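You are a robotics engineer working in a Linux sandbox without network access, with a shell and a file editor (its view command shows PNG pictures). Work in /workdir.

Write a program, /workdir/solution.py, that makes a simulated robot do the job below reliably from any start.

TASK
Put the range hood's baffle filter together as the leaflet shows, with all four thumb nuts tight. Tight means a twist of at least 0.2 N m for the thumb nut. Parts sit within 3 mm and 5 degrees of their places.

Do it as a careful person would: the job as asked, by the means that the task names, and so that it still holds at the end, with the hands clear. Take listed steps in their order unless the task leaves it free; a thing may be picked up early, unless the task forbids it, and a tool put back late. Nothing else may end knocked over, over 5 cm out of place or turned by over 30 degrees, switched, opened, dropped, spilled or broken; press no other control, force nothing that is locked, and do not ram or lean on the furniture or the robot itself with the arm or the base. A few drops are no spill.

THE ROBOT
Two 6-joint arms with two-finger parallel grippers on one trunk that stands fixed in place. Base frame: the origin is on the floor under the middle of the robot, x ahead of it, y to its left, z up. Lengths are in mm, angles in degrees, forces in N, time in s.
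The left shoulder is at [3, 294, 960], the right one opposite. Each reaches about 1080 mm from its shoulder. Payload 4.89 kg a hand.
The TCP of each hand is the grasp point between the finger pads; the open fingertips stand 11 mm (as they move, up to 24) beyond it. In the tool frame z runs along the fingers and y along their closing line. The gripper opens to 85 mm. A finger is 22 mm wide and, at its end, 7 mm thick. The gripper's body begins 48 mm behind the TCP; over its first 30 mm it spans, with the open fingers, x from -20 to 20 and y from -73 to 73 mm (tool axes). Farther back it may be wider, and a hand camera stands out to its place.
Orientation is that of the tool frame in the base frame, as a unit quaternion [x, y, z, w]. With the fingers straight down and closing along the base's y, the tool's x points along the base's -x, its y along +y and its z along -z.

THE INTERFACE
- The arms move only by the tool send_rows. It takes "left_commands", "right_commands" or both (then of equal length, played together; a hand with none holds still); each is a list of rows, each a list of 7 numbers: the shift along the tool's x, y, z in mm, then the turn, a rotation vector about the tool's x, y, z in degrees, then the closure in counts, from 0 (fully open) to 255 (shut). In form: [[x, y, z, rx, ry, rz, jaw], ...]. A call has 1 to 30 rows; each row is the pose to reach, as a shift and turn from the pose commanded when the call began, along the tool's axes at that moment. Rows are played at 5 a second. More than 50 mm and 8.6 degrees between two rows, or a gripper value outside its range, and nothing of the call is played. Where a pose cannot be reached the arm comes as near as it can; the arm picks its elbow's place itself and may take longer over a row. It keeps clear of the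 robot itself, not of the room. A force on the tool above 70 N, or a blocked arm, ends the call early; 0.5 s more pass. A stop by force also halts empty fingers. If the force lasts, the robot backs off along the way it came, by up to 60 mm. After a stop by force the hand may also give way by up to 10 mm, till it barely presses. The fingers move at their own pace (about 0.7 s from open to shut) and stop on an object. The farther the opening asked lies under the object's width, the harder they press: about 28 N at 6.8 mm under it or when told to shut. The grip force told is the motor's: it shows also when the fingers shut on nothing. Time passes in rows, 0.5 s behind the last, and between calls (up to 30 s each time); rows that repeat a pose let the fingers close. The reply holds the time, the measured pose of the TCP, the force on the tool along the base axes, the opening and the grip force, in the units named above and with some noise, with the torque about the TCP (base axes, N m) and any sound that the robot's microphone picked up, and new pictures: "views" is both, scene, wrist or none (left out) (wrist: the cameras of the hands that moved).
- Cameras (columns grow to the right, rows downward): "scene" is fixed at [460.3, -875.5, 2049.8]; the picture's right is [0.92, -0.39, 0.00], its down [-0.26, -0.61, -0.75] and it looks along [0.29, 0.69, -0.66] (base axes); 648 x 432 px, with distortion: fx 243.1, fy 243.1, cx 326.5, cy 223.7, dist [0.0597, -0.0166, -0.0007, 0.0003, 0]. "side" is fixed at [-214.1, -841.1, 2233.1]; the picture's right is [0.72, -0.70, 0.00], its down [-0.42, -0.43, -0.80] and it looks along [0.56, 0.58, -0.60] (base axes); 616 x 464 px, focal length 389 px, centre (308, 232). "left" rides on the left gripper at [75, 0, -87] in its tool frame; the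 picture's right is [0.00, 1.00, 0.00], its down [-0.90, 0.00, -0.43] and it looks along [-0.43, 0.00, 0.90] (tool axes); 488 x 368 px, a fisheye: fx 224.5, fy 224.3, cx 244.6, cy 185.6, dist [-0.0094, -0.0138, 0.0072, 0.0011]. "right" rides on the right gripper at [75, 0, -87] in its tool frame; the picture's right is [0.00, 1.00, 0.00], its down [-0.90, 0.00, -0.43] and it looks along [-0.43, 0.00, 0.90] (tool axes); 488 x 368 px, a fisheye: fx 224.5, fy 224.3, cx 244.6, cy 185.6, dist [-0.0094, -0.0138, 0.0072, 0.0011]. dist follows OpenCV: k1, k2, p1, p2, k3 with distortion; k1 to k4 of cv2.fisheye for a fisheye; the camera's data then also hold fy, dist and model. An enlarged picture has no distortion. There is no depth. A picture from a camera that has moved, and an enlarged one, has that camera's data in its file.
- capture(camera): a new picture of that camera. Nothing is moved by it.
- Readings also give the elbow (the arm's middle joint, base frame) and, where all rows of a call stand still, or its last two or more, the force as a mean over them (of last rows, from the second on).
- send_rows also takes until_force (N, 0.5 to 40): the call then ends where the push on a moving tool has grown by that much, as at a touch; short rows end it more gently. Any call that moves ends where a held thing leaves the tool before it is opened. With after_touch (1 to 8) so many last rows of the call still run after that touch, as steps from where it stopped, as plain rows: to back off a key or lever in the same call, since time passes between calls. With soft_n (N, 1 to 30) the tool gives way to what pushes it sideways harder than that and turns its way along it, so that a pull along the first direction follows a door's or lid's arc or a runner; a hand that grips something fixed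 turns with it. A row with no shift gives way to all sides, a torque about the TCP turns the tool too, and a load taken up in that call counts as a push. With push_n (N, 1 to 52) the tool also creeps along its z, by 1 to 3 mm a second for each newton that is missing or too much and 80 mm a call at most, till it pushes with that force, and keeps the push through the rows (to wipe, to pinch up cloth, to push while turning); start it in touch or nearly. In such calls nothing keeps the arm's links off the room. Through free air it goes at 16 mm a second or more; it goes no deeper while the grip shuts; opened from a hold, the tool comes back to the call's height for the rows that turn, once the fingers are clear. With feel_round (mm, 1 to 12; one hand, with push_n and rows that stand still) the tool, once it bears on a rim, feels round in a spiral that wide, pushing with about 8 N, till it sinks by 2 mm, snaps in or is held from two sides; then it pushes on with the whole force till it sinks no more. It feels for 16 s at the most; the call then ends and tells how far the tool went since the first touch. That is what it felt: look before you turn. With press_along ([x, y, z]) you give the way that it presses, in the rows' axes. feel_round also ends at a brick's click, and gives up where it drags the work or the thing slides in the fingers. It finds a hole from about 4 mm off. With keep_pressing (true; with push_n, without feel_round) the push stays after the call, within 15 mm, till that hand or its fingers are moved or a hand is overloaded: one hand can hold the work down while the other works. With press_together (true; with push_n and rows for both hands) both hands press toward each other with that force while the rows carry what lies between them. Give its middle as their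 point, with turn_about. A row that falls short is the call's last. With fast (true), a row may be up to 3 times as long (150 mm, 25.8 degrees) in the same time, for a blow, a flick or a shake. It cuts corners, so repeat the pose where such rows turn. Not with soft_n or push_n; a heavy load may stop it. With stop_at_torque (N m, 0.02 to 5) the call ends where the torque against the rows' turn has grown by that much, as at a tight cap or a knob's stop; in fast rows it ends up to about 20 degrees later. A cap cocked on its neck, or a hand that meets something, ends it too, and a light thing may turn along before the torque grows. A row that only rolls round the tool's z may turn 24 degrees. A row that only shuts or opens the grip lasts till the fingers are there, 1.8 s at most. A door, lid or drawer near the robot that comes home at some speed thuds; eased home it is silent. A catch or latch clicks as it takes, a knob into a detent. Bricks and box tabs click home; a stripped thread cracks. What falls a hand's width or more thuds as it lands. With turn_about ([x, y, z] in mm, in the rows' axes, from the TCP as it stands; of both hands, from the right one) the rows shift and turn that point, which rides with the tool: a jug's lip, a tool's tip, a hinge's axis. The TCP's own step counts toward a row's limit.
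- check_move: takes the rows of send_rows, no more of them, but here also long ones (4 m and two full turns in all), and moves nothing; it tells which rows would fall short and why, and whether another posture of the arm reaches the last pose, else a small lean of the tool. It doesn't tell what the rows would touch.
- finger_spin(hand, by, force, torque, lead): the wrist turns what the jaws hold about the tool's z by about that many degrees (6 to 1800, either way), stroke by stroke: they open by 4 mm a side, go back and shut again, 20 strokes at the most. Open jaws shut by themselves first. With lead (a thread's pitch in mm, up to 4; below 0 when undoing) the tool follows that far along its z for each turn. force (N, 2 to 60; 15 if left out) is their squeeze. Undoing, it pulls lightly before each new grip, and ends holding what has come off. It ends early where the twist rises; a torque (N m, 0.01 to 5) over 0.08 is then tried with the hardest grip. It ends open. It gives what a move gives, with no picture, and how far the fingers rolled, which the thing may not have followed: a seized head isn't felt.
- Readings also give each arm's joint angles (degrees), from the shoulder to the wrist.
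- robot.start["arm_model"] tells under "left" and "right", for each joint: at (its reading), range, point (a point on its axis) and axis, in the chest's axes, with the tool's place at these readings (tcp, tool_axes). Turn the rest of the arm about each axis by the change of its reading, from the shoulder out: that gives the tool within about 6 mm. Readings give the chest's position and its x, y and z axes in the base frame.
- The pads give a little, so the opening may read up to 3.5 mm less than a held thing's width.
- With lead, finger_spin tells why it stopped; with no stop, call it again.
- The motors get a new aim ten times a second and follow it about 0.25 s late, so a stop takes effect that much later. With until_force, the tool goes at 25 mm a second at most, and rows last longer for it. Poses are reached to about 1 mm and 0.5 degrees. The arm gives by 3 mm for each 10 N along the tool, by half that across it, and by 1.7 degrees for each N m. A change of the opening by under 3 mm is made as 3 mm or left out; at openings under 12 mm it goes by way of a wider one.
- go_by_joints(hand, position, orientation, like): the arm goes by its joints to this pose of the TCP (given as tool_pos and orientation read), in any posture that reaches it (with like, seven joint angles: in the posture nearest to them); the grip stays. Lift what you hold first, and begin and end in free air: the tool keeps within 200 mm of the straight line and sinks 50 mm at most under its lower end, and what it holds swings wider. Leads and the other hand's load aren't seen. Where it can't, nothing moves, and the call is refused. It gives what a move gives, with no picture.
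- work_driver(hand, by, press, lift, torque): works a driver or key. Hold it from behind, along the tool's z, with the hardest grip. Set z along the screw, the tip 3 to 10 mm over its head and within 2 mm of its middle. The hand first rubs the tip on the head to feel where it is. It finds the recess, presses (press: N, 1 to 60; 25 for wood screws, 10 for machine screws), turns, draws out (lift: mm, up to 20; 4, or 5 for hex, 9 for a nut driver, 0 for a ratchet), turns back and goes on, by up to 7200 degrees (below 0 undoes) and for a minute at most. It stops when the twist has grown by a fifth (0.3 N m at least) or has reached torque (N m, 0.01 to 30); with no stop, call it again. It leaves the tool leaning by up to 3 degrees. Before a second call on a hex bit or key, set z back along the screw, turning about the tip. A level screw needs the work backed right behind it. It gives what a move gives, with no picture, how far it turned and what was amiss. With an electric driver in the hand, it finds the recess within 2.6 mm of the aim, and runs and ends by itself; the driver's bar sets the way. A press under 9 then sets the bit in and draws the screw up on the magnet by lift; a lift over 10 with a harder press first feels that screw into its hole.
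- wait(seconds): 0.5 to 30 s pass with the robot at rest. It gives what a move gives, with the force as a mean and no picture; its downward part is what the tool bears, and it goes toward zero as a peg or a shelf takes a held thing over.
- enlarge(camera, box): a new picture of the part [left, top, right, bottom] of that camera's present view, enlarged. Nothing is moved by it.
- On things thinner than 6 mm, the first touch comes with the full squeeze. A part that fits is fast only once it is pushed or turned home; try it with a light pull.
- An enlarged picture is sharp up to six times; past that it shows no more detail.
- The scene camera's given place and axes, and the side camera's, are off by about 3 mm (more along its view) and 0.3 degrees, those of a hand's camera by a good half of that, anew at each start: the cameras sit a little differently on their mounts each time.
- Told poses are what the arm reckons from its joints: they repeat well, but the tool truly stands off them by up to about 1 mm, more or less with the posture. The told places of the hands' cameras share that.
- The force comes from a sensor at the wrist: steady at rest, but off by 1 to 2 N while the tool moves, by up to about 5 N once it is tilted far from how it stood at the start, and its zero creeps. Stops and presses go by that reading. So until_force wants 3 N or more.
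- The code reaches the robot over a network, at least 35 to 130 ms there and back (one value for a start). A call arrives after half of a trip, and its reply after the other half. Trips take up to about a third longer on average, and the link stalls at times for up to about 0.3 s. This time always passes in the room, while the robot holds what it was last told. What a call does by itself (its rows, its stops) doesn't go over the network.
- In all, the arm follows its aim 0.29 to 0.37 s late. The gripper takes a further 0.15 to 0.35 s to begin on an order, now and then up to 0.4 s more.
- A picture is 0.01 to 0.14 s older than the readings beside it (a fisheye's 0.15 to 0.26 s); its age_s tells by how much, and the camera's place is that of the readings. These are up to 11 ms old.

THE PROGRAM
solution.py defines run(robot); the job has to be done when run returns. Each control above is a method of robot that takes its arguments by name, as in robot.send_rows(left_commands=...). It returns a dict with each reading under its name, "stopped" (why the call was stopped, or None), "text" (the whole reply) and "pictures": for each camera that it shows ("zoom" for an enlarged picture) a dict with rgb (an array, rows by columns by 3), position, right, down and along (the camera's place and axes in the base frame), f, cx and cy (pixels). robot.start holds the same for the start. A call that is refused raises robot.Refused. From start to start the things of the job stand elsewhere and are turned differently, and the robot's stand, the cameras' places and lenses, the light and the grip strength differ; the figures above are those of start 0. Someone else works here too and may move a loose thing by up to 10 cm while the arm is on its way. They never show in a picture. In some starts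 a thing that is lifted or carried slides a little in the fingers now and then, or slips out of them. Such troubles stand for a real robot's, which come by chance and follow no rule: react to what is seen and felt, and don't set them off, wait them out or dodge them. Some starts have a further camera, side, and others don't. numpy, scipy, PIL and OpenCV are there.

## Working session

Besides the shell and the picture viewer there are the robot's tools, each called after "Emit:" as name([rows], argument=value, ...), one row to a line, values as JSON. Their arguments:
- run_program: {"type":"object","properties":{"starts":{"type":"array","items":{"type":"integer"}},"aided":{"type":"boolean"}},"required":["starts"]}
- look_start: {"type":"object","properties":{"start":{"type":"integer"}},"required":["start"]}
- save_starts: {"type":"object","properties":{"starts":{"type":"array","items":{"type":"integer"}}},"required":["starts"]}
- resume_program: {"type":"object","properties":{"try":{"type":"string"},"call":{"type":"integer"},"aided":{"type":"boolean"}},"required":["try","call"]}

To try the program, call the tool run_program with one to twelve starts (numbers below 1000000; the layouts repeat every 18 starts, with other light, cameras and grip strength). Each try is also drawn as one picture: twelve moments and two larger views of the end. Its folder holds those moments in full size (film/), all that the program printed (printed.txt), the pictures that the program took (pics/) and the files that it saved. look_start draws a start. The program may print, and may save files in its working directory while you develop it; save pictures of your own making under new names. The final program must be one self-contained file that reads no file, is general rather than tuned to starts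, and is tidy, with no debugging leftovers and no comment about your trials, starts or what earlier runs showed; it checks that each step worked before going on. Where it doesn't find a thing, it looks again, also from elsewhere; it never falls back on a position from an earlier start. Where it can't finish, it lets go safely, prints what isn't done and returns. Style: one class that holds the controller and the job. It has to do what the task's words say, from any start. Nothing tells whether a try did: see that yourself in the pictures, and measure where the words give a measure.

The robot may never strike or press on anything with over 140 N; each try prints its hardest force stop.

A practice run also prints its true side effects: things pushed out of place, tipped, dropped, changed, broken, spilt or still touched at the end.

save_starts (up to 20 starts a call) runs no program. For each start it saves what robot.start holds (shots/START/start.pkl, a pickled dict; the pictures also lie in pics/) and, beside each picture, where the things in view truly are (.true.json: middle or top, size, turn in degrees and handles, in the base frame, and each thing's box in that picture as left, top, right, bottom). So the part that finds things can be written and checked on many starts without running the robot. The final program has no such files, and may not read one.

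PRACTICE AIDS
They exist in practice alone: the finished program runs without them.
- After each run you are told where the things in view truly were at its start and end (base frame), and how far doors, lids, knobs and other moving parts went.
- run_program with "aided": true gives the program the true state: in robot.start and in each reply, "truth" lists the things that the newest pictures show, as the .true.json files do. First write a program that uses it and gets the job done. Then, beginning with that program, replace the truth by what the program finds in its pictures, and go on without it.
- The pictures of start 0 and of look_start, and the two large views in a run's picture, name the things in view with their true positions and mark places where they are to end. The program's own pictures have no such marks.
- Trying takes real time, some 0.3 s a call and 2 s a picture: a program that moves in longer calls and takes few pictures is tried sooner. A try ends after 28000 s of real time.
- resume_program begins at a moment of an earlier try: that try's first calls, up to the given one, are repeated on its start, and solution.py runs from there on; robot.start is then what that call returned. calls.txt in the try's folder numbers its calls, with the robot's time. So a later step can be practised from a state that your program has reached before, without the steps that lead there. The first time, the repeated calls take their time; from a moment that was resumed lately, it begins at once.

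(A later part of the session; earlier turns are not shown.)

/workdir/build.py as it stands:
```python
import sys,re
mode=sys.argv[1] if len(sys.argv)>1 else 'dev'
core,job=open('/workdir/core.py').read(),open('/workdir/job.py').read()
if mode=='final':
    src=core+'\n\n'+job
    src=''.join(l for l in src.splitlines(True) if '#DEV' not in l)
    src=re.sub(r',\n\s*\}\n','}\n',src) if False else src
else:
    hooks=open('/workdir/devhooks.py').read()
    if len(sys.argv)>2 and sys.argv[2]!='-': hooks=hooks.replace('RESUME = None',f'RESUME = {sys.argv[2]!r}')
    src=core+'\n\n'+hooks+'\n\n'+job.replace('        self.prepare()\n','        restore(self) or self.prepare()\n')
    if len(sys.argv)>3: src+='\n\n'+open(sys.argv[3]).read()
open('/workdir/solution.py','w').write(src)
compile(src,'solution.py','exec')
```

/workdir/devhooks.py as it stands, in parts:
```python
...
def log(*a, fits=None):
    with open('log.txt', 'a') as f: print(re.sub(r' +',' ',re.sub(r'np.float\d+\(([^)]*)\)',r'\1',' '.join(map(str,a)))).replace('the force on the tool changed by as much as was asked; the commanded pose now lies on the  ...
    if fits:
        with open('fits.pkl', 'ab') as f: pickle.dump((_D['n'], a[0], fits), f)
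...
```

```bash
cd /workdir && cat job.py
```

```text
# ---------------------------------------------------------------- the job

USUAL_TABLE = 740.0
CARRY = 64.0  # a carried part's underside, over the table
HOVER = 125.0  # the TCP over the table, for a close look
SQUEEZE = 8.0  # how far under a part's width the jaws are told to go
TIP_CLEARANCE = {"trough": 6.0, "cover": 6.0, "bar": 1.8, "nut": 3.5}  # the fingertips over the held part's underside
ENTRY = {"trough": 40.0, "cover": 40.0, "bar": 55.0, "nut": 54.0}  # a part's underside over the table while it is lined up
TOP = {"trough": 1.8, "cover": 15.0, "bar": 9.0, "nut": 15.0}  # the face that a fingertip meets, over the part's underside
TOUCH_SPOTS = {"trough": (-34, 24), "cover": (-34, 24), "bar": (-80, 80), "nut": (-4,)}  # along a seated part
NUDGES = ((0, 0), (0, 0), (0.9, 0), (-0.9, 0), (0, 1), (0, -1))  # the shifts with which a part is tried, one after another
THREAD_START = 6.0  # a nut meets the thread that far over its seat
SEATED_TWIST, TIGHT_TWISTS = 0.12, (0.30, 0.27, 0.24)  # N m; the lesser twists are for a grip that slips before the first
PARKED = {"left": downward(450, 350, 1050), "right": downward(520, -480, 1030)}
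LOOKOUTS = [downward(780, -480, 1000, 0, 5), downward(900, -480, 960, 0, 15), downward(780, -180, 1000, 0, 5),
            downward(730, 100, 980, 10, 8), downward(850, 120, 910, 20, 22)]
MORE_LOOKOUTS = [downward(640, y, 980) for y in (120, -100, -350, -600)] + [downward(850, -300, 960, 0, 12)]
MAP_CORNER, MAP_CELLS = np.array([300.0, -950.0]), (800, 520)
CLUTTER_HEIGHT = 150.0
SURE = 0.75  # the outline score from which a find counts as one of the filter's parts
DETOUR = 60.0  # the cost of first bringing a part nearer


class Unfinished(Exception):
    """The job cannot go on."""


def map_cells(points):
    """The columns and rows of the table's map at these points."""
    return np.clip(np.rint((points[..., :2] - MAP_CORNER) / CELL), 0, np.array(MAP_CELLS[::-1]) - 1).astype(np.int32)


def width_of(kind):
    return SHAPES[kind]["size"][1]


def grip_on(kind, offset=0.0, pitch=0.0):
    """A tool pose that holds a part across its width, in the part's frame: offset mm from its middle, toward the camera."""
    lean = np.sin(np.radians(pitch))
    tips = downward(11 * lean - offset, 0, TIP_CLEARANCE[kind] + 9 * abs(lean), 0, pitch)
    return moved(tips, (0, 0, -fingertip(width_of(kind)), 0, 0, 0))


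def seating_grips(kind):
    """The (offset, pitch) with which a part can be put on its seat; the plainest comes first."""
    if kind == "nut":
        return [(0, 0)]
    if kind == "bar":
        return [(46, 0)]
    return list(itertools.product((0, 22), (0, 6, 12)))


def plain_grip(kind):
    return grip_on(kind, *seating_grips(kind)[0])


def seats_with(frame, seat, grip, stretch=0.987):
    """Whether the right hand reaches a seat of the frame with this grip."""
    return reaches("right", raised(frame @ seat, CARRY - seat[2, 3]) @ grip, stretch)


class FilterAssembly:
    """Finds the baffle filter's parts with the hand cameras and puts them together, step by step.

    The right hand does the work. The left only slides a part nearer that the right cannot reach.
    """

    def __init__(self, robot):
        self.robot = robot
        self.reply = robot.start
        self.aim = {hand: self.tool(hand) for hand in ARM_BASE}
        self.opening = {hand: WIDE_OPEN for hand in ARM_BASE}
        self.mount = {hand: np.eye(4) for hand in ARM_BASE}
        self.table = USUAL_TABLE
        self.frame = None
        self.loose = []
        self.seated = []
        self.carried = None
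        self.failed_grips = []
        self.bare = np.zeros(MAP_CELLS, np.uint8)
        self.work_area = None

    # ------------------------------------------------------------ moving

    def tool(self, hand="right"):
        return pose(self.reply[f"{hand}_tool_pos"], Rotation.from_quat(self.reply[f"{hand}_orientation"]).as_matrix())

    def width(self, hand="right"):
        return self.reply[f"{hand}_gripper_width"]

    def move(self, *targets, hand="right", opening=None, pace=40.0, hold=0, **options):
        """Take the tool along straight lines through the targets, pace mm a row. Tells whether it got there unhindered."""
        if opening is not None:
            self.opening[hand] = float(np.clip(opening, 0, WIDE_OPEN))
        stances = [stance_of(self.aim[hand])]
        for target in targets:
            change = stance_of(target) - stances[-1]
            count = int(np.ceil(max(np.linalg.norm(change[:3]) / pace, np.linalg.norm(change[3:]) / 7.5)))
            stances += list(stances[-1] + change * np.linspace(0, 1, count + 1)[1:, None])
        path = [downward(*stance) for stance in stances[1:] + stances[-1:] * max(hold, len(stances) == 1)]
        pieces = np.array_split(path, int(np.ceil(len(path) / 30)))
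        for piece in pieces:
            rows = [[*map(float, step_between(self.aim[hand], where)), jaw_counts(self.opening[hand])] for where in piece]
            shown = {} if piece is pieces[-1] else {"views": "none"}
            self.reply = self.robot.send_rows(**{f"{hand}_commands": rows, **options, **shown})
            miss = step_between(piece[-1], self.tool(hand))
            log('  move', hand, stance_of(piece[-1]).round(1), 'miss', miss.round(2), 'F', self.reply[hand + '_contact_force'], 'T', self.reply[hand + '_torque'], 'w', self.width(hand), self.reply[hand + '_gripper_force'], self.reply['stopped'], self.reply['clock'], sounds(self.reply))  #DEV
            if self.reply["stopped"] or np.linalg.norm(miss[:3]) > 8:
                self.aim[hand] = self.tool(hand)
                return False
            loaded = np.linalg.norm(self.reply[f"{hand}_contact_force"]) > 3.5
            self.aim[hand] = moved(piece[-1], (0 if loaded else 0.3) * miss)
        return True

    def set_jaws(self, opening, **options):
        self.move(opening=opening, hold=3, **options)

    def roll(self, angle, pace, opening, **options):
        """Set the jaws, then roll the right tool about its own axis, pace degrees a row; clockwise from above is positive."""
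        angles = np.linspace(0, angle, int(np.ceil(abs(angle) / pace)) + 1)
        self.reply = self.robot.send_rows(right_commands=[[0, 0, 0, 0, 0, float(turn), jaw_counts(opening)] for turn in angles], **options)
        self.aim["right"], self.opening["right"] = self.tool(), opening
        log('  roll', round(angle), options, stance_of(self.aim['right']).round(1), self.reply['right_contact_force'], self.reply['right_torque'], self.width(), self.reply['stopped'], self.reply['clock'], sounds(self.reply))  #DEV

    def rise(self, height, hand="right", **options):
        """Go straight up until the TCP is that high over the table, drawing in where the arm's reach asks for it."""
        above = raised(self.aim[hand], max(0.0, self.table + height - self.aim[hand][2, 3]))
        return self.move(drawn_in(hand, above), hand=hand, **options)

    def travel(self, target, hand="right", **options):
        """Park the other hand, and go to the target. Tells whether the tool got there."""
        other = "left" if hand == "right" else "right"
        if apart(self.aim[other], PARKED[other]) > 20:
            self.move(*self.way(other, PARKED[other]), hand=other)
        return self.move(*self.way(hand, target), hand=hand, **options)

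    def way(self, hand, target):
        """A way at the greater of both heights; a long one keeps to the near side of the frame's middle, clear of the leaflet."""
        ends = [self.aim[hand].copy(), target.copy()]
        height = max(end[2, 3] for end in ends)
        for end in ends:
            end[2, 3] = height
            if self.frame is not None and apart(self.aim[hand], target) > 150:
                end[0, 3] = min(end[0, 3], self.frame[0, 3])
        lifted = raised(self.aim[hand], height - self.aim[hand][2, 3])
        return [drawn_in(hand, where) for where in [lifted, *ends, raised(target, height - target[2, 3])]] + [target]

    def lower(self, *targets, hand="right", pace=5.0, force=6.0):
        """Go through the targets, but no farther than a touch. Tells how far over the last the tool ended."""
        self.move(*targets, hand=hand, pace=pace, until_force=force)
        return self.tool(hand)[2, 3] - targets[-1][2, 3]

    def feel(self, point):
        """Touch down with shut fingers. Tells how far over the point they met something; they go 10 mm under it at the most."""
        tool = pressing_on(point, yaw_of(self.frame), 12)
        above = drawn_in("right", raised(tool, self.table + CARRY - point[2]))
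        self.travel(above, opening=0, hold=3 if self.width() > 5 else 0)
        excess = self.lower(raised(tool, 8)) + 8
        if excess < 10:
            excess = self.lower(raised(tool, -10), pace=1.0, force=5) - 10
        log('feel', round(excess, 2))  #DEV
        self.move(above)
        return excess

    # ------------------------------------------------------------ looking

    def view(self, hand="right"):
        """The picture of the last reply, or a new one."""
        if hand not in (self.reply.get("pictures") or {}) or self.reply["stopped"]:
            self.move(hand=hand, hold=2, views="wrist")
        view = make_view(self.reply["pictures"][hand], self.tool(hand), self.width(hand), self.mount[hand])
        keep_view(self, view, self.reply["pictures"][hand])  #DEV
        return view

    def look_from(self, where, hand="right", opening=WIDE_OPEN, **options):
        self.travel(drawn_in(hand, where), hand, opening=opening, hold=2, views="wrist", **options)
        return self.view(hand)

    def fitted(self):
        """The seated parts, as pairs of kind and pose."""
        return [(kind, self.frame @ seat) for kind, seat in self.seated]

    def on_table(self, where):
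        """The pose laid flat on the table, with the one of a part's two like ends ahead that points away from the robot."""
        return level(*where[:2, 3], self.table, wrapped(yaw_of(where), 180))

    def follow_frame(self, view, held=(), reach=5.0):
        """Refine the frame's pose. Tells whether the frame is still about where it was.

        Past a held part the frame's heading shows less well, so it is kept unless the frame has clearly moved.
        """
        solids = [*self.fitted(), *held]
        found = fit_lying(view, "frame", self.frame, reach, solids)
        if held and np.all(np.abs(step_between(self.frame, found["pose"])[[0, 1, 5]]) < (2, 2, 0.8)):
            log('  frame free', round(found['quality'], 2), step_between(self.frame, found['pose']).round(2))  #DEV
            found = fit(view, "frame", self.frame, (1.5, 1.5, 0, 0, 0, 0), (2, 2, 0.3, 0.03, 0.03, 0.02), solids)
        log('  frame', round(found['quality'], 2), step_between(self.frame, found['pose']).round(2), fits=[found])  #DEV
        if found["quality"] > 0.4:
            self.frame = self.on_table(found["pose"])
        return found["quality"] > 0.4

    def take_stock(self, view):
        """Bring the frame's place, the list of loose parts and the map of the table up to date with a picture."""
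        flat = top_view(view, self.table + 12)
        outlines = sorted(find_outlines(flat) + find_discs(flat), reverse=True)
        for score, _, x, y, yaw in [outline for outline in outlines if outline[1] == "frame"][:1]:
            guess = level(x, y, self.table, yaw)
            if self.frame is None or apart(guess, self.frame) > 12 or abs(wrapped(yaw - yaw_of(self.frame), 180)) > 5:
                found = fit_lying(view, "frame", guess, 8, sink=2)
                log('  frame outline', round(score, 2), round(found['quality'], 2), show(found['pose']), fits=[found])  #DEV
                if found["quality"] > 0.4 and score > 0.6:
                    self.frame = self.on_table(found["pose"])
        taken = [] if self.frame is None else [footprint("frame", self.frame)]
        self.loose = [part for part in self.loose if not shows_wood(flat, part["kind"], part["pose"])]
        for outline in outlines:
            part = None if outline[1] == "frame" else self.identify(view, outline, taken)
            if part:
                taken.append(footprint(part["kind"], part["pose"]))
                rivals = [old for old in self.loose if overlap(footprint(old["kind"], old["pose"]), taken[-1]) > 0.3]
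                if all(part["score"] > old["score"] - 0.12 for old in rivals):
                    self.forget(*rivals)
                    self.loose.append(part)
        self.map_table(view)

    def forget(self, *parts):
        self.loose = [part for part in self.loose if not any(part is gone for gone in parts)]

    def identify(self, view, outline, taken):
        """The part that an outline belongs to, if any."""
        score, kind, x, y, yaw = outline
        shape, guess = "cover" if kind == "channel" else kind, level(x, y, self.table, yaw)
        if any(overlap(footprint(shape, guess), other) > 0.3 for other in taken):
            return None
        found = fit_lengthwise(view, shape, guess)
        if kind == "channel":
            holes = shows_holes(view, found["pose"])
            if holes is None:
                return None
            kind = "cover" if holes else "trough"
            found = found if holes else fit_lengthwise(view, kind, self.on_table(found["pose"]))
        log('  seen', kind, round(score, 2), round(found['quality'], 2), round(found['ends'], 2), show(found['pose']), fits=[found])  #DEV
        if found["quality"] < 0.3:
            return None
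        return {"kind": kind, "pose": self.on_table(found["pose"]), "score": score, "view": view}

    def map_table(self, view):
        """Mark the table as bare where the picture shows wood or one of the filter's own parts."""
        flat = top_view(view, self.table)
        column, row = map_cells(flat["points"][flat["seen"] & (flat["foreign"] < 0.3) & ~flat["gaudy"]]).T
        self.bare[row, column] = 1
        for part in self.loose:
            cv2.fillConvexPoly(self.bare, map_cells(footprint(part["kind"], part["pose"], 8)), 1)
        if self.frame is not None:
            cv2.fillConvexPoly(self.bare, map_cells(footprint("frame", self.frame, 12)), 1)

    def survey(self, lookouts, until=lambda: False):
        """Look over the table from these places, or until what is sought has been found."""
        for where in lookouts:
            if until():
                return
            self.take_stock(self.look_from(where))

    def over_frame(self, turn=0.0, height=140.0):
        return downward(self.frame[0, 3] - 20, self.frame[1, 3], self.table + height, yaw_of(self.frame) + turn)

    def find_frame(self):
        """Measure the frame from above; if it is not where it was, first look for it all over the table."""
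        for lookout in [None, *LOOKOUTS, *MORE_LOOKOUTS]:
            known = self.frame
            if lookout is not None:
                self.take_stock(self.look_from(lookout))
            if lookout is None or self.frame is not known:
< truncated lines 273-457 >
...EV
        near = apart(found["pose"], guess) < 5 and abs(step_between(guess, found["pose"])[1]) < 3.5
        return found["pose"] if near and found["quality"] > 0.3 and found["ends"] > 0.25 else None

    def grasp(self, plan):
        """Close the fingers on the part, and measure how they have it. Gives its pose as the camera sees it, or None."""
        kind, tool = plan["kind"], plan["tool"]
        lying = tool @ np.linalg.inv(plan["grip"])
        if not (self.travel(drawn_in("right", raised(tool, 55)), opening=plan["opening"])
                and self.move(drawn_in("right", raised(tool, 22)), pace=15, hold=2, views="wrist")
                and self.lying_at(kind, lying) is not None and self.lower(tool) < 2.5):
            return None
        self.set_jaws(width_of(kind) - SQUEEZE, views="wrist")
        seen = self.lying_at(kind, lying) if self.holds(kind) else None
        if seen is not None:
            plan["grip"] = np.linalg.inv(level(*seen[:2, 3], self.table, yaw_of(seen))) @ self.tool()
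        return seen

    def pick(self, plan):
        """Take the part and lift it. Tells whether the hand holds it."""
        kind = plan["kind"]
        log('pick', plan['kind'], plan['action'], stance_of(plan['grip']).round(1), round(plan['cost'], 1), show(plan['part']['pose']))  #DEV
        seen = self.grasp(plan)
        if seen is None:
            log('NOTE', 'nograsp')  #DEV
            self.failed_grips.append(plan["tool"])
            self.set_jaws(plan["opening"])
            self.rise(HOVER)
            return False
        self.forget(plan["part"])
        self.carried, seen_in_hand = plan, np.linalg.inv(self.tool()) @ seen
        self.rise(CARRY + plan["grip"][2, 3], pace=15, hold=2, views="wrist")
        if self.holds(kind):
            self.allow_for_slide(plan, self.tool() @ seen_in_hand)
            return True
        self.recover(kind, self.held_at(plan))
        return False

    def allow_for_slide(self, plan, expected):
        """Correct the grip if the lifted part has slid between the pads; this shows best against the bare table."""
        found = fit(self.view(), plan["kind"], expected, (2, 0, 7, 0, 0, 0), (5, 0.5, 5, 0.1, 0.1, 0.3))
        slide = step_between(expected, found["pose"])[:3]
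        log('  slid', round(found['quality'], 2), round(found['ends'], 2), slide.round(2), 'believed', self.held_at(plan)[:3].round(4).tolist(), fits=[found])  #DEV
        if found["quality"] > 0.4 and np.linalg.norm(slide) > 1.8:
            plan["grip"] = pose(-slide) @ plan["grip"]

    def put_down(self, plan):
        """Lay the held part on a free spot of the table."""
        kind = plan["kind"]
        for _ in range(3):
            spot = self.free_spot(plan, self.on_table(self.held_at(plan)))
            tool = spot @ plan["grip"]
            self.travel(drawn_in("right", raised(tool, CARRY)), pace=30)
            if not self.holds(kind):
                self.recover(kind, self.held_at(plan))
                return
            if self.lower(raised(tool, 30), raised(tool, -12), pace=3, force=5) < 12 + 10:
                break
            cv2.fillConvexPoly(self.bare, map_cells(footprint(kind, spot)), 0)
        self.carried = None
        self.loose.append({"kind": kind, "pose": spot, "score": 0.8, "view": None})
        self.set_jaws(width_of(kind) + 10)
        self.rise(HOVER)

    def recover(self, kind, where):
        """Get back a part that came down about there: take it off the frame, or find it on the table."""
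        log('NOTE', 'recover')  #DEV
        self.carried = None
        self.rise(HOVER)
        if kind == "nut" or overlap(footprint(kind, where), footprint("frame", self.frame)) < 0.3 or not self.take_off_frame(kind, where):
            self.take_stock(self.look_from(downward(where[0, 3], where[1, 3], self.table + HOVER + 60, 0, 8)))

    def take_off_frame(self, kind, where):
        """Feel for a part that lies too high on the frame, and lay it back on the table. Tells whether there was one."""
        where = level(*where[:2, 3], self.table, yaw_of(where))
        lowest = min(seat[2, 3] for other, seat in STEPS if other == kind) + (-1.5 if kind == "bar" else 2)
        height = lowest + self.heights(kind, raised(where, lowest)).mean()
        grips = [grip for grip in (grip_on(kind, *how) for how in seating_grips(kind)) if reaches("right", raised(where, CARRY) @ grip)]
        if height < lowest or not grips:
            return False
        tool = raised(where, height) @ grips[0]
        for room in (4, 16):
            self.travel(raised(tool, CARRY - height), opening=width_of(kind) + room, hold=3)
            if self.lower(tool, pace=2) < 6:
                self.set_jaws(width_of(kind) - SQUEEZE)
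                if self.holds(kind):
                    self.carried = {"action": "lift nearer", "hand": "right", "kind": kind, "grip": grips[0], "part": {"pose": where}}
                    self.rise(HOVER, pace=10)
                    self.put_down(self.carried)
                    return True
                self.set_jaws(width_of(kind) + room)
        self.rise(HOVER)
        return False

    # ------------------------------------------------------------ seating parts

    def line_up(self, plan, seat, height):
        """Bring the held part over its seat, that high over the table, and measure the frame from there."""
        target = raised(self.frame @ seat, height - seat[2, 3]) @ plan["grip"]
        if not (self.travel(drawn_in("right", target), pace=30, hold=2, views="wrist") and self.holds(plan["kind"])):
            return False
        view = self.view()
        log('  lined', 'believed', self.held_at(plan)[:3].round(4).tolist())  #DEV
        return self.follow_frame(view, [(plan["kind"], self.held_at(plan))])

    def enter_channel(self, plan, seat):
        """Put a trough's or cover's near end in first, draw it to the rail, and let the far end down.

        Beside a neighbour it is let go a little high, where the fingers' ribs still clear that. Tells whether it went in.
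        """
        kind, grip = plan["kind"], plan["grip"]
        end = SHAPES[kind]["size"][0] / 2

        def with_near_end(shift, height, tilt):
            return self.frame @ seat @ pose((shift - end, 0, height - seat[2, 3]), rotation([0, -tilt, 0])) @ pose((end, 0, 0)) @ grip

        ribs = apply(grip, [(x, 0, fingertip(self.width()) - RIB_SETBACK) for x in (-7, 7)])
        beside = any(other == kind and apart(at, seat) < 50 for other, at in self.seated)
        gap = max(SHAPES[kind]["size"][2] - ribs[:, 2].min(), 0) if beside else -1.5
        self.move(with_near_end(4, RIM + 8, 8), pace=5)
        short = self.lower(with_near_end(4, RIM - 5, 8), pace=2)
        log('tilted', round(short, 2))  #DEV
        if short > 2.5:
            return False
        self.move(with_near_end(-0.8, RIM - 5, 8), pace=1.5)
        short = self.lower(with_near_end(-0.8, RIM - 5, 0), with_near_end(-0.3, seat[2, 3] + gap, 0), pace=1.5) + gap
        log('insert', kind, 'gap', round(gap, 2), 'short', round(short, 2))  #DEV
        return short < max(gap, 0) + 2.5

    def enter_on_studs(self, plan, seat):
        """Lower a bar over its studs, or a nut to the thread and start it there. Tells whether it went on."""
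        kind, home = plan["kind"], self.frame @ seat @ plan["grip"]
        self.move(raised(home, ENTRY[kind] - seat[2, 3]), hold=1)
        short = self.lower(raised(home, -1.5), pace=1.5) - 1.5
        log('insert', kind, 'gap', 0, 'short', round(short, 2), step_between(home, self.tool()).round(2))  #DEV
        return short < 2.5 if kind == "bar" else short < THREAD_START + 2 and self.start_thread(plan)

    def start_thread(self, plan):
        """Give the held nut half a turn under a light push. Tells whether it then holds against a light pull."""
        axis = self.held_at(plan)[:3, 3]
        self.move(*(swung(self.aim["right"], axis, -angle) for angle in range(29, 175, 29)), push_n=5)
        height = self.tool()[2, 3]
        self.move(raised(self.aim["right"], 7), pace=0.6, until_force=4)
        return self.tool()[2, 3] < height + 3

    def twist(self, start, angle, pace, torque):
        """From this tool pose grip the nut, turn it on, let go and roll back. Tells whether the twist reached that torque."""
        self.move(start)
        self.roll(angle, pace, 0, stop_at_torque=torque)
        reached = "torque" in (self.reply["stopped"] or "") and self.holds("nut")
        self.roll(yaw_of(self.aim["right"]) - yaw_of(start), 24, width_of("nut") + 10)
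        return reached

    def screw_down(self, nut):
        """Turn a started nut down to its seat and tighten it. Tells whether the twist was felt."""
        start = raised(nut, 1.5) @ grip_on("nut")
        self.set_jaws(width_of("nut") + 10)
        self.travel(start, pace=10)
        return any(self.twist(start, 192, 16, SEATED_TWIST) and any(self.twist(start, 60, 3, torque) for torque in TIGHT_TWISTS)
                   for _ in range(16))

    def heights(self, kind, where):
        """How far over that place the part is felt, at each of its spots."""
        return np.array([self.feel(apply(where, (along, 0, TOP[kind]))) for along in TOUCH_SPOTS[kind]])

    def finish_nut(self, place, seat):
        """Tighten the nut that has been started at this place. Tells whether it is tight on its seat, or has come off."""
        nut = level(*place[:2], self.table + seat[2, 3], yaw_of(self.frame @ seat))
        for _ in range(3):
            tight = self.screw_down(nut)
            self.move(raised(self.aim["right"], 32), pace=10)
            excess = self.heights("nut", nut)[0]
            if excess < -3 or tight and excess < 2.2:
                return excess >= -3
            self.find_frame()
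            nut = self.frame @ seat
        raise Unfinished("a nut would not turn tight")

    def insert(self, plan, seat, nudge):
        """Put the held part on its seat and let go. Tells whether it is then felt to sit there; if not, it is loose again."""
        kind = plan["kind"]
        enter = self.enter_channel if kind in ("trough", "cover") else self.enter_on_studs
        entered = self.line_up(plan, seat, CARRY) and self.line_up(plan, seat, ENTRY[kind]) and enter(plan, seat @ level(*nudge, 0))
        where, held = self.held_at(plan), self.holds(kind)
        if held and not entered:
            self.rise(CARRY + 25 + plan["grip"][2, 3], pace=10)
            self.put_down(plan)
            return False
        self.carried = None
        if apart(where, self.frame @ seat) < 10:
            if kind == "nut":
                if held and self.finish_nut(where[:3, 3], seat):
                    return True
            else:
                self.set_jaws(width_of(kind) + 4)
                self.move(raised(self.aim["right"], 32), pace=10)
                if np.all(np.abs(self.heights(kind, self.frame @ seat)) < 2.2):
                    return True
        self.recover(kind, where)
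        return False

    def pull_frame(self, kind):
        """Pull the frame by its near bar, no farther than the hand needs to reach all seats of this kind."""
        way = (ARM_BASE["right"] - self.frame[:3, 3]) * (1, 1, 0)
        goals = []
        for distance, turn in itertools.product(range(8, 200, 4), range(-8, 21, 2)):
            goal = pose(way / np.linalg.norm(way) * distance) @ self.frame @ level(0, 0, 0, turn)
            if all(seats_with(goal, seat, plain_grip(kind), 0.975) for other, seat in STEPS if other == kind):
                bumps = sum(overlap(footprint("frame", goal, 20), footprint(part["kind"], part["pose"])) for part in self.loose)
                goals.append((distance + 1.5 * abs(turn) + 200 * bumps, distance, turn, goal))
        bars = [seat for other, seat in self.seated if other == "bar"]
        if not goals or not bars:
            raise Unfinished("the frame is out of reach")
        _, _, turn, goal = min(goals)
        handle = bars[0] @ grip_on("bar", -46 if turn > 5 else 0)
        log('pull', min(goals)[:3], show(goal))  #DEV
        self.travel(raised(self.frame @ handle, 40), opening=width_of("bar") + 6)
        if self.lower(self.frame @ handle, pace=3) < 2.5:
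            self.set_jaws(width_of("bar") - SQUEEZE)
            if self.move(goal @ handle, pace=3, until_force=25):
                self.frame = goal
            self.set_jaws(width_of("bar") + 6)
        self.move(raised(self.aim["right"], 40), pace=10)

    def bring_within_reach(self, kind, seat):
        for _ in range(4):
            if any(seats_with(self.frame, seat, grip_on(kind, *how), 0.984) for how in seating_grips(kind)):
                return
            self.pull_frame(kind)
            self.find_frame()
        raise Unfinished("the frame could not be brought within reach")

    # ------------------------------------------------------------ the steps

    def fit_part(self, kind, seat):
        """Get one part of this kind onto the seat."""
        nudges = itertools.cycle(NUDGES)
        for _ in range(20):
            self.bring_within_reach(kind, seat)
            plan = self.close_in(self.plan_next(kind, seat), seat)
            if plan is None:
                continue
            if plan["action"] == "slide nearer":
                self.slide_nearer(plan)
            elif not self.pick(plan):
                continue
            elif plan["action"] == "lift nearer":
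                self.put_down(plan)
            else:
                done = self.insert(plan, seat, next(nudges))
                if done:
                    self.seated.append((kind, seat))
                else:  #DEV
                    log('TROUBLE')  #DEV
                self.find_frame()
                if done:
                    return
        raise Unfinished(f"a {kind} could not be seated")

    def assemble(self):
        self.prepare()
        for kind, seat in STEPS[len(self.seated):]:
            checkpoint(self)  #DEV
            self.fit_part(kind, seat)
        checkpoint(self)  #DEV

    def withdraw(self):
        """Lay down what is still held, and take the hands clear."""
        if self.carried and self.holds(self.carried["kind"]):
            self.rise(CARRY + 25 + self.carried["grip"][2, 3], pace=10)
            self.put_down(self.carried)
        self.set_jaws(self.width() + 4)
        self.travel(PARKED["right"])

    def run(self):
        for stage in (self.assemble, self.withdraw):
            try:
                stage()
            except (Unfinished, self.robot.Refused) as trouble:
                print(f"Stopped: {trouble}")
        missing = collections.Counter(kind for kind, _ in STEPS[len(self.seated):])
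        if missing:
            print("Not done:", ", ".join(f"{count} x {kind}" for kind, count in missing.items()), "still to be fitted.")
        else:
            print("The filter is put together, and all four nuts are tight.")


def run(robot):
    FilterAssembly(robot).run()
```

```bash
cd /workdir && sed -n 268,462p job.py
```

```text
        for lookout in [None, *LOOKOUTS, *MORE_LOOKOUTS]:
            known = self.frame
            if lookout is not None:
                self.take_stock(self.look_from(lookout))
            if lookout is None or self.frame is not known:
                view = self.look_from(self.over_frame())
                self.take_stock(view)
                if self.follow_frame(view, reach=10):
                    return
        raise Unfinished("the frame was not found again")

    # ------------------------------------------------------------ getting ready

    def prepare(self):
        """Find everything, feel the table's height and learn how the right hand's camera sits."""
        self.survey(LOOKOUTS)
        self.survey(MORE_LOOKOUTS, until=lambda: self.frame is not None)
        if self.frame is None:
            raise Unfinished("the frame was not found")
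        outlines = [footprint(part["kind"], part["pose"]) for part in self.loose if part["score"] > SURE]
        self.work_area = cv2.convexHull(np.vstack([footprint("frame", self.frame), *outlines]))
        if not any(self.feel_table() and self.calibrate() for _ in range(4)):
            raise Unfinished("the frame could not be measured")

    def feel_table(self):
        """Touch the table through the empty frame."""
        self.take_stock(self.look_from(self.over_frame()))
        excess = self.feel(apply(self.frame, (-10, -40, 0)))
        if abs(excess) > 7:
            return False
        self.table += excess
        for where in [self.frame] + [part["pose"] for part in self.loose]:
            where[2, 3] = self.table
        return True

    def calibrate(self):
        """Find the camera mount with which views of the frame, from different sides, agree."""
        views = [self.look_from(self.over_frame(turn, height)) for turn, height in ((-70, 140), (70, 110), (0, 140), (0, 70))]
        state = np.zeros(9)

        def unpack(values):
            return moved(self.frame, (*values[:2], 0, 0, 0, values[2])), moved(np.eye(4), values[3:])

        def misses(values):
            frame, mount = unpack(values)
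            across = [np.sum((project({**view, "camera": view["told"] @ mount}, apply(frame, found["points"])) - found["pixels"])
                             * found["normal"], 1) * np.sqrt(found["weight"]) for view, found in zip(views, fits)]
            return np.concatenate([*across, values[3:] / (2, 2, 2, 0.2, 0.2, 0.2)])

        for reach, sink in ((7, 4), (2, 1), (0.5, 0.3)):
            frame, mount = unpack(state)
            fits = [fit_lying({**view, "camera": view["told"] @ mount}, "frame", frame, reach, sink=sink) for view in views]
            if min(found["quality"] for found in fits) < 0.3:
                return False
            state = least_squares(misses, state, loss="soft_l1", x_scale="jac", max_nfev=20).x
            log('calib', state.round(2), [round(found['quality'], 2) for found in fits], [step_between(frame, found['pose']).round(2)[[0, 1, 2, 5]] for found in fits])  #DEV
        if max(apart(found["pose"], frame) for found in fits) > 0.8:
            return False
        self.frame, self.mount["right"] = unpack(state)
        return True

    # ------------------------------------------------------------ choosing grips and places

    def height_maps(self, without=None):
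        """How high things stand on the table, grown sideways by a tight and by a wide margin."""
        clutter = cv2.morphologyEx(1 - self.bare, cv2.MORPH_OPEN, np.ones((5, 5), np.uint8))
        heights = clutter.astype(np.float32) * CLUTTER_HEIGHT
        solids = [("frame", self.frame), *self.fitted(), *((part["kind"], part["pose"]) for part in self.loose if part is not without)]
        tops = [apply(where, [(low[0], low[1], high[2]), (high[0], low[1], high[2]), high, (low[0], high[1], high[2])])
                for kind, where in solids for low, high in SHAPES[kind]["boxes"]]
        for top in sorted(tops, key=lambda corners: corners[:, 2].max()):
            cv2.fillConvexPoly(heights, map_cells(top), float(top[:, 2].max() - self.table))
        return [cv2.dilate(heights, cv2.getStructuringElement(cv2.MORPH_ELLIPSE, (size, size))) for size in (3, 13)]

    def crowding(self, maps, points):
        """A cost for how far these points reach into things on the table, or come close to them."""
        column, row = map_cells(points).T
        tight, wide = (np.clip(heights[row, column] - np.maximum(points[:, 2] - self.table, 0), 0, None) for heights in maps)
        return 10 * np.sum(np.minimum(tight / 5, 1)) + 0.3 * np.sum(np.minimum(wide / 5, 1))

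    def ways_to_pick(self, part, seat):
        """Grips that take a part straight to its seat, or that take a nut to a nearer place."""
        kind = part["kind"]
        turns = range(0, 360, 15) if kind == "nut" else (0, 180)
        grips = [(0, pitch) for pitch in range(0, 37, 3)] if kind == "nut" else seating_grips(kind)
        for turn, (offset, pitch) in itertools.product(turns, grips):
            grip = grip_on(kind, offset, pitch)
            tool = part["pose"] @ level(0, 0, 0, turn) @ grip
            direct = (offset, pitch) in seating_grips(kind) and seats_with(self.frame, seat, grip)
            if reaches("right", tool) and (direct or kind == "nut"):
                swing = abs(yaw_of(tool) - yaw_of(self.frame @ seat))
                yield {"action": "seat" if direct else "lift nearer", "hand": "right", "tool": tool, "grip": grip,
                       "opening": width_of(kind) + 8, "cost": DETOUR * (not direct) + pitch + 0.2 * offset + 0.05 * swing}

    def ways_to_slide(self, part):
        """Places for the shut fingertips on a long part, to slide it over the table."""
        kind, half = part["kind"], SHAPES[part["kind"]]["size"][0] / 2 - 9
        for hand, along, yaw, pitch in itertools.product(ARM_BASE, np.linspace(-half, half, 7), range(-45, 76, 15), (10, 20, 30, 36, 42)):
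            tool = pressing_on(apply(part["pose"], (along, 0, TOP[kind])), yaw, pitch)
            if reaches(hand, tool, 0.99) and clears_counter(hand, tool):
                yield {"action": "slide nearer", "hand": hand, "tool": tool, "grip": np.linalg.inv(part["pose"]) @ tool, "opening": 0,
                       "cost": DETOUR * (1 if hand == "right" else 3) + pitch + 0.2 * abs(along) + 0.05 * abs(yaw - 20)}

    def plan_for(self, part, seat):
        """The best way to deal with a part, if there is any."""
        maps = self.height_maps(without=part)
        plans = [*self.ways_to_pick(part, seat), *(() if part["kind"] == "nut" else self.ways_to_slide(part))]
        for plan in plans:
            failures = sum(np.linalg.norm(step_between(plan["tool"], failed)) < 8 for failed in self.failed_grips)
            plan["cost"] += 25 * failures + self.crowding(maps, apply(plan["tool"], hand_points(plan["opening"])))
            plan.update(part=part, kind=part["kind"])
        return min(plans, key=lambda plan: plan["cost"], default=None)

    def plan_next(self, kind, seat):
        """The best plan for any loose part of a kind; looks over the table again if there is none."""
        def plans():
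            known = [part for part in self.loose if part["kind"] == kind and part["score"] > SURE]
            return [plan for plan in (self.plan_for(part, seat) for part in known) if plan]

        choice = plans()
        if not choice:
            self.survey(sorted(LOOKOUTS + MORE_LOOKOUTS, key=lambda where: apart(where, self.aim["right"])), until=plans)
            choice = plans()
        if not choice:
            raise Unfinished(f"no {kind} was found within reach")
        return min(choice, key=lambda plan: plan["cost"] + 0.03 * apart(plan["tool"], self.frame))

    def free_spot(self, plan, here):
        """A clear place near here from which a part can go straight to the frame. A sliding part needs a clear way there."""
        hand, kind, grip, sliding = plan["hand"], plan["kind"], plan["grip"], plan["action"] == "slide nearer"
        maps, half = self.height_maps(without=plan["part"]), SHAPES[kind]["size"] * (0.5, 0.5, 0)
        room = 0 if sliding else width_of(kind) + 14
        moving = np.vstack([box_points([(-half, half)], (24, 4, 1)), apply(grip, hand_points(room))])
        gripping = apply(plain_grip(kind), hand_points(width_of(kind) + 14))
        (left, top), (right, bottom) = self.work_area.min((0, 1)), self.work_area.max((0, 1))
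        yaws = (yaw_of(here),) if sliding else (0, 30, -30, 85, -85)
        best, least = plan["part"]["pose"], np.inf
        for x, y, yaw in itertools.product(np.arange(left, right, 16), np.arange(top, bottom, 16), yaws):
            spot = level(x, y, self.table, yaw)
            cost = 0.05 * apart(spot, here) + 0.05 * abs(yaw - yaw_of(here))
            if cost >= least or min(cv2.pointPolygonTest(self.work_area, corner.tolist(), True) for corner in footprint(kind, spot)) < -10:
                continue
            if reaches(hand, spot @ grip, 0.985) and clears_counter(hand, spot @ grip) and reaches("right", spot @ plain_grip(kind), 0.965):
                passed = [here + share * (spot - here) for share in np.linspace(0.1, 1, 10)] if sliding else [spot]
                cost += 3 * (self.crowding(maps, apply(spot, gripping)) + max(self.crowding(maps, apply(at, moving)) for at in passed))
                if cost < least:
                    best, least = spot, cost
        log('spot', round(least, 1), show(best))  #DEV
        return best

    # ------------------------------------------------------------ taking and moving parts

    def holds(self, kind):
        return -5 < self.width() - width_of(kind) < 3

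    def held_at(self, plan):
        """Where the right hand has the part."""
        return self.tool() @ np.linalg.inv(plan["grip"])

    def close_in(self, plan, seat):
        """Look at the planned part from close above. Gives the plan made anew from that picture, if the part is still there."""
        old = plan["part"]
        x, y, _, yaw, pitch = stance_of(plan["tool"])
        pitch = min(pitch, 24)
        view = self.look_from(level(x, y, self.table, yaw) @ downward(-pitch, 0, HOVER + 1.4 * pitch, 0, pitch), plan["hand"])
        self.forget(old)
        self.take_stock(view)
        for part in self.loose:
            if part["view"] is view and part["kind"] == old["kind"] and part["score"] > SURE and apart(part["pose"], old["pose"]) < 40:
                return self.plan_for(part, seat)
        return None

    def slide_nearer(self, plan):
        """Press on the part with shut fingers and draw it to a free spot."""
        hand, tool, part = plan["hand"], plan["tool"], plan["part"]
        spot = self.free_spot(plan, part["pose"])
        log('slide', hand, plan['kind'], stance_of(tool).round(1), round(plan['cost'], 1), show(part['pose']))  #DEV
        if self.travel(drawn_in(hand, raised(tool, CARRY)), hand, opening=0, hold=3):
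            self.lower(raised(tool, 18), hand=hand)
            if 1 < self.lower(raised(tool, -5), hand=hand, pace=2, force=5) < 20:
                end = pose(spot[:3, 3] - part["pose"][:3, 3]) @ self.aim[hand]
                self.move(end, hand=hand, pace=8, push_n=6, press_along=[float(share) for share in -end[2, :3]])
                part["pose"] = self.on_table(self.tool(hand) @ np.linalg.inv(plan["grip"]))
        self.failed_grips.append(tool)
        self.rise(HOVER, hand)

    def lying_at(self, kind, guess):
        """The pose of a part that the last picture shows lying about there; None if it doesn't."""
        found = fit_lying(self.view(), kind, guess, 4, sink=2)
        log('  under', round(found['quality'], 2), round(found['ends'], 2), step_between(guess, found['pose']).round(2), fits=[found])  #DEV
        near = apart(found["pose"], guess) < 5 and abs(step_between(guess, found["pose"])[1]) < 3.5
        return found["pose"] if near and found["quality"] > 0.3 and found["ends"] > 0.25 else None

    def grasp(self, plan):
        """Close the fingers on the part, and measure how they have it. Gives its pose as the camera sees it, or None."""
```

```bash
cd /workdir && cat sm.py sv.py; ls runs | tail -30; ls runs/019* | head -30
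```

```text
import sys,glob,re
for run in sorted(glob.glob(f'/workdir/runs/{sys.argv[1]}*'),key=lambda r:int(r.split('start')[-1])):
    out=[];view=0
    try: L=open(run+'/log.txt').read().split('\n')
    except FileNotFoundError: continue
    for l in L:
        w=l.split()
        if not w: continue
        if w[0]=='view': view=int(w[1])
        if w[0]=='CHECKPOINT': out.append(f'|{w[1]}')
        elif w[0]=='pick': out.append(('L' if w[1]=='left' else '')+('p' if 'True' in l else 'r'))
        elif w[0]=='insert': out.append('i%.0f'%float(re.search(r'short (\S+)',l).group(1)))
        elif w[0]=='TROUBLE': out.append(f'TROUBLE@{view}')
        elif w[0]=='feel' and abs(float(w[1]))>1: out.append('f'+w[1])
        elif w[0]=='pull': out.append('PULL')
        elif w[0]=='spin': out.append('s'+re.search(r'rolled: (\S+?)\.',l).group(1)+('' if 'torque asked' in l else '?'))
        elif w[0]=='under' and float(w[1])<.4: out.append('u'+w[1])
        elif w[0]=='stroke' and 'None' not in l: out.append('STROKESTOP')
        elif w[0]=='NOTE': out.append('<'+' '.join(w[1:])+f'@{view}>')
        if re.search("sound|heard|microphone",l,re.I): out.append(f'SOUND@{view}')
        if w[0]=='move' and 'None' not in l and 'TOUCH' not in l: out.append(f'STOP@{view}')
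    print(run.split('/')[-1],' '.join(out))
"""sv.py run cols scale view... : montage of views with fits"""
import sys
from dev import *
def fits(run):
    out=[]
    try:
        with open(f'{run}/fits.pkl','rb') as f:
            while True: out.append(pickle.load(f))
    except (EOFError,FileNotFoundError): return out
if __name__=='__main__':
    run=glob.glob(f'/workdir/runs/{sys.argv[1]}*')[0]; F=fits(run); ims=[]
    for n in sys.argv[4:]:
        raw=n.endswith('r'); n=int(n.rstrip('r'))
        v=load(f'{run}/views/{n:03d}.pkl')
        ims.append(draw(v,[] if raw else [r for m,t,fs in F if m==n for r in fs],float(sys.argv[3]),n))
    mont(ims,'/workdir/v/a.png',int(sys.argv[2]))
007_start0
008_start0
009_start0
010_start0
010_start11
010_start4
011_start11
012_start11
013_start11
014_start11
015_start6
016_start4
017_start4
018_start4
019_start1
019_start10
019_start12
019_start13
019_start14
019_start2
019_start3
019_start5
019_start6
019_start7
019_start8
019_start9
020_start13
021_start13
022_start6
023_start6
runs/019_start1:
calls.txt
film
film.png
fits.pkl
log.txt
pics
printed.txt
solution.py
state0.pkl
state1.pkl
state10.pkl
state11.pkl
state12.pkl
state13.pkl
state14.pkl
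state15.pkl
state2.pkl
state3.pkl
state4.pkl
state5.pkl
state6.pkl
state7.pkl
state8.pkl
state9.pkl
views

runs/019_start10:
calls.txt
film
```

```bash
cd /workdir && cat > sm.py <<'EOF'
import sys,glob,re
for run in sorted(glob.glob(f'/workdir/runs/{sys.argv[1]}*'),key=lambda r:int(r.split('start')[-1])):
    out=[];view=0;clock=0
    try: L=open(run+'/log.txt').read().split('\n')
    except FileNotFoundError: continue
    for l in L:
        w=l.split()
        if not w: continue
        if w[0]=='view': view=int(w[1])
        if w[0]=='CHECKPOINT': out.append(f'|{w[1]}'); clock=w[3]
        elif w[0]=='pick': out.append('p' if w[2]=='seat' else 'r')
        elif w[0]=='slide': out.append('S'+w[1][0])
        elif w[0]=='slid':
            v=[float(x) for x in re.search(r'\[(.*?)\]',l).group(1).split()]
            if max(map(abs,v))>1.2 or float(w[1])<.4: out.append('d(%s %.1f,%.1f)'%(w[1],v[0],v[2]))
        elif w[0]=='tilted' and float(w[1])>1.5: out.append('T'+w[1])
        elif w[0]=='insert': out.append('i%.0f'%float(re.search(r'short (\S+)',l).group(1)))
        elif w[0]=='TROUBLE': out.append(f'TROUBLE@{view}')
        elif w[0]=='feel' and abs(float(w[1]))>1: out.append('f'+w[1])
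        elif w[0]=='pull': out.append('PULL')
        elif w[0]=='under' and float(w[1])<.35: out.append('u'+w[1])
        elif w[0]=='NOTE': out.append('<'+' '.join(w[1:])+f'@{view}>')
        if re.search("sound|heard|microphone",l,re.I): out.append(f'SOUND@{view}')
        if re.search("leant",l,re.I): out.append(f'LEANT@{view}')
        if w[0]=='move' and 'None' not in l and 'TOUCH' not in l: out.append(f'STOP@{view}')
    print(run.split('/')[-1],' '.join(out),'t',clock,'views',view)
EOF
python3 build.py dev
```

```text
(no output)
```

Emit:
run_program(starts=[0,6,13], aided=true)

```text
start 0: the program ran to its end; ended at 1289 s after 508 calls; force stops 0; side effects: none; picture: runs/024_start0/film.png
truly, at the start (base frame, mm): filter frame middle [856.0, -181.0, 763.0], turned 95.0 degrees; grease trough middle [698.0, -3.0, 747.0], turned -93.0 degrees; grease trough middle [710.0, 62.0, 747.0], turned -92.0 degrees; grease trough middle [720.0, 152.0, 747.0], turned -116.0 degrees; grease trough middle [883.0, 4.0, 747.0], turned -82.0 degrees; grease trough middle [858.0, 134.0, 747.0], turned 165.0 degrees; baffle cover middle [738.0, -364.0, 747.0], turned -91.0 degrees; baffle cover middle [695.0, -428.0, 747.0], turned -85.0 degrees; baffle cover middle [785.0, -562.0, 747.0], turned -81.0 degrees; baffle cover middle [888.0, -428.0, 747.0], turned -95.0 degrees; clamp bar middle [622.0, -185.0, 744.0], turned -89.0 degrees; clamp bar middle [701.0, -177.0, 744.0], turned -83.0 degrees; thumb nut middle [710.0, -486.0, 748.0], turned 149.0 degrees; thumb nut middle [645.0, -546.0, 748.0], turned -91.0 degrees; thumb nut middle [956.0, -596.0, 748.0], turned 23.0 degrees; thumb nut middle [949.0, -513.0, 748.0], turned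 -76.0 degrees
truly, at the end (base frame, mm): filter frame middle [840.0, -186.0, 763.0], turned 100.0 degrees; grease trough middle [856.0, -277.0, 752.0], turned -80.0 degrees; grease trough middle [833.0, -141.0, 752.0], turned -80.0 degrees; grease trough middle [840.0, -186.0, 752.0], turned -80.0 degrees; grease trough middle [847.0, -232.0, 752.0], turned -80.0 degrees; grease trough middle [825.0, -96.0, 752.0], turned 100.0 degrees; baffle cover middle [836.0, -163.0, 759.0], turned -80.0 degrees; baffle cover middle [843.0, -209.0, 759.0], turned -81.0 degrees; baffle cover middle [851.0, -254.0, 759.0], turned -80.0 degrees; baffle cover middle [829.0, -118.0, 759.0], turned -80.0 degrees; clamp bar middle [907.0, -175.0, 771.0], turned -80.0 degrees; clamp bar middle [773.0, -199.0, 771.0], turned -80.0 degrees; thumb nut middle [886.0, -54.0, 783.0], turned 134.0 degrees; thumb nut middle [752.0, -77.0, 783.0], turned -108.0 degrees; thumb nut middle [928.0, -296.0, 783.0], turned 38.0 degrees; thumb nut middle [794.0, -319.0, 783.0], turned -107.0 degrees
The filter is put together, and all four nuts are tight.

start 6: the program ran to its end; ended at 1360 s after 519 calls; force stops 0; side effects: none; picture: runs/024_start6/film.png
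truly, at the start (base frame, mm): filter frame middle [874.0, -135.0, 763.0], turned -89.0 degrees; grease trough middle [710.0, 45.0, 747.0], turned -89.0 degrees; grease trough middle [682.0, 117.0, 747.0], turned -101.0 degrees; grease trough middle [689.0, 222.0, 747.0], turned 78.0 degrees; grease trough middle [894.0, 51.0, 747.0], turned -86.0 degrees; grease trough middle [1017.0, 149.0, 747.0], turned 83.0 degrees; baffle cover middle [722.0, -325.0, 747.0], turned -91.0 degrees; baffle cover middle [717.0, -385.0, 747.0], turned -85.0 degrees; baffle cover middle [890.0, -325.0, 747.0], turned -88.0 degrees; baffle cover middle [943.0, -401.0, 747.0], turned -106.0 degrees; clamp bar middle [623.0, -135.0, 744.0], turned -88.0 degrees; clamp bar middle [735.0, -150.0, 744.0], turned -86.0 degrees; thumb nut middle [700.0, -448.0, 748.0], turned -10.0 degrees; thumb nut middle [628.0, -527.0, 748.0], turned 112.0 degrees; thumb nut middle [819.0, -446.0, 748.0], turned 129.0 degrees; thumb nut middle [605.0, -354.0, 748.0], turned 23.0 degrees
truly, at the end (base frame, mm): filter frame middle [833.0, -151.0, 763.0], turned -74.0 degrees; grease trough middle [859.0, -239.0, 752.0], turned -74.0 degrees; grease trough middle [845.0, -194.0, 752.0], turned -74.0 degrees; grease trough middle [833.0, -150.0, 752.0], turned 106.0 degrees; grease trough middle [821.0, -106.0, 752.0], turned -74.0 degrees; grease trough middle [808.0, -62.0, 752.0], turned 106.0 degrees; baffle cover middle [827.0, -128.0, 759.0], turned -74.0 degrees; baffle cover middle [840.0, -172.0, 759.0], turned -74.0 degrees; baffle cover middle [814.0, -84.0, 759.0], turned -74.0 degrees; baffle cover middle [852.0, -216.0, 759.0], turned -74.0 degrees; clamp bar middle [768.0, -171.0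, 771.0], turned 107.0 degrees; clamp bar middle [898.0, -132.0, 771.0], turned -74.0 degrees; thumb nut middle [733.0, -52.0, 783.0], turned -33.0 degrees; thumb nut middle [932.0, -249.0, 783.0], turned 103.0 degrees; cross handle middle [685.0, -605.0, 754.0], turned -90.0 degrees; red index cap middle [660.0, -680.0, 747.0], turned -90.0 degrees
The filter is put together, and all four nuts are tight.

start 13: the program ran to its end; ended at 778 s after 313 calls; force stops 0; side effects: none; picture: runs/024_start13/film.png
truly, at the start (base frame, mm): filter frame middle [858.0, -179.0, 763.0], turned -94.0 degrees; grease trough middle [710.0, -5.0, 747.0], turned -89.0 degrees; grease trough middle [889.0, 32.0, 747.0], turned 69.0 degrees; grease trough middle [700.0, 199.0, 747.0], turned -80.0 degrees; grease trough middle [916.0, 189.0, 747.0], turned -106.0 degrees; grease trough middle [737.0, 116.0, 747.0], turned 89.0 degrees; baffle cover middle [692.0, -375.0, 747.0], turned -86.0 degrees; baffle cover middle [695.0, -522.0, 747.0], turned -4.0 degrees; baffle cover middle [861.0, -372.0, 747.0], turned -85.0 degrees; baffle cover middle [901.0, -443.0, 747.0], turned -93.0 degrees; clamp bar middle [635.0, -178.0, 744.0], turned -85.0 degrees; clamp bar middle [692.0, -202.0, 744.0], turned -86.0 degrees; thumb nut middle [637.0, -506.0, 748.0], turned -177.0 degrees; thumb nut middle [883.0, -518.0, 748.0], turned -149.0 degrees; thumb nut middle [817.0, -563.0, 748.0], turned -127.0 degrees; thumb nut middle [943.0, -594.0, 748.0], turned -114.0 degrees
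truly, at the end (base frame, mm): filter frame middle [841.0, -189.0, 763.0], turned -83.0 degrees; grease trough middle [851.0, -281.0, 752.0], turned -83.0 degrees; grease trough middle [840.0, -189.0, 752.0], turned 97.0 degrees; grease trough middle [836.0, -143.0, 752.0], turned -83.0 degrees; grease trough middle [830.0, -97.0, 752.0], turned -83.0 degrees; grease trough middle [846.0, -235.0, 752.0], turned 97.0 degrees; baffle cover middle [843.0, -211.0, 759.0], turned -83.0 degrees; baffle cover middle [848.0, -257.0, 759.0], turned -83.0 degrees; baffle cover middle [833.0, -120.0, 760.0], turned -83.0 degrees; baffle cover middle [839.0, -166.0, 759.0], turned -83.0 degrees; clamp bar middle [908.0, -182.0, 771.0], turned -83.0 degrees; clamp bar middle [773.0, -198.0, 771.0], turned -83.0 degrees; thumb nut middle [637.0, -506.0, 748.0], turned -177.0 degrees; thumb nut middle [883.0, -518.0, 748.0], turned -149.0 degrees; thumb nut middle [817.0, -563.0, 748.0], turned -127.0 degrees; thumb nut middle [943.0, -594.0, 748.0], turned -114.0 degrees
Stopped: the frame was not found again
Not done: 4 x nut still to be fitted.
```

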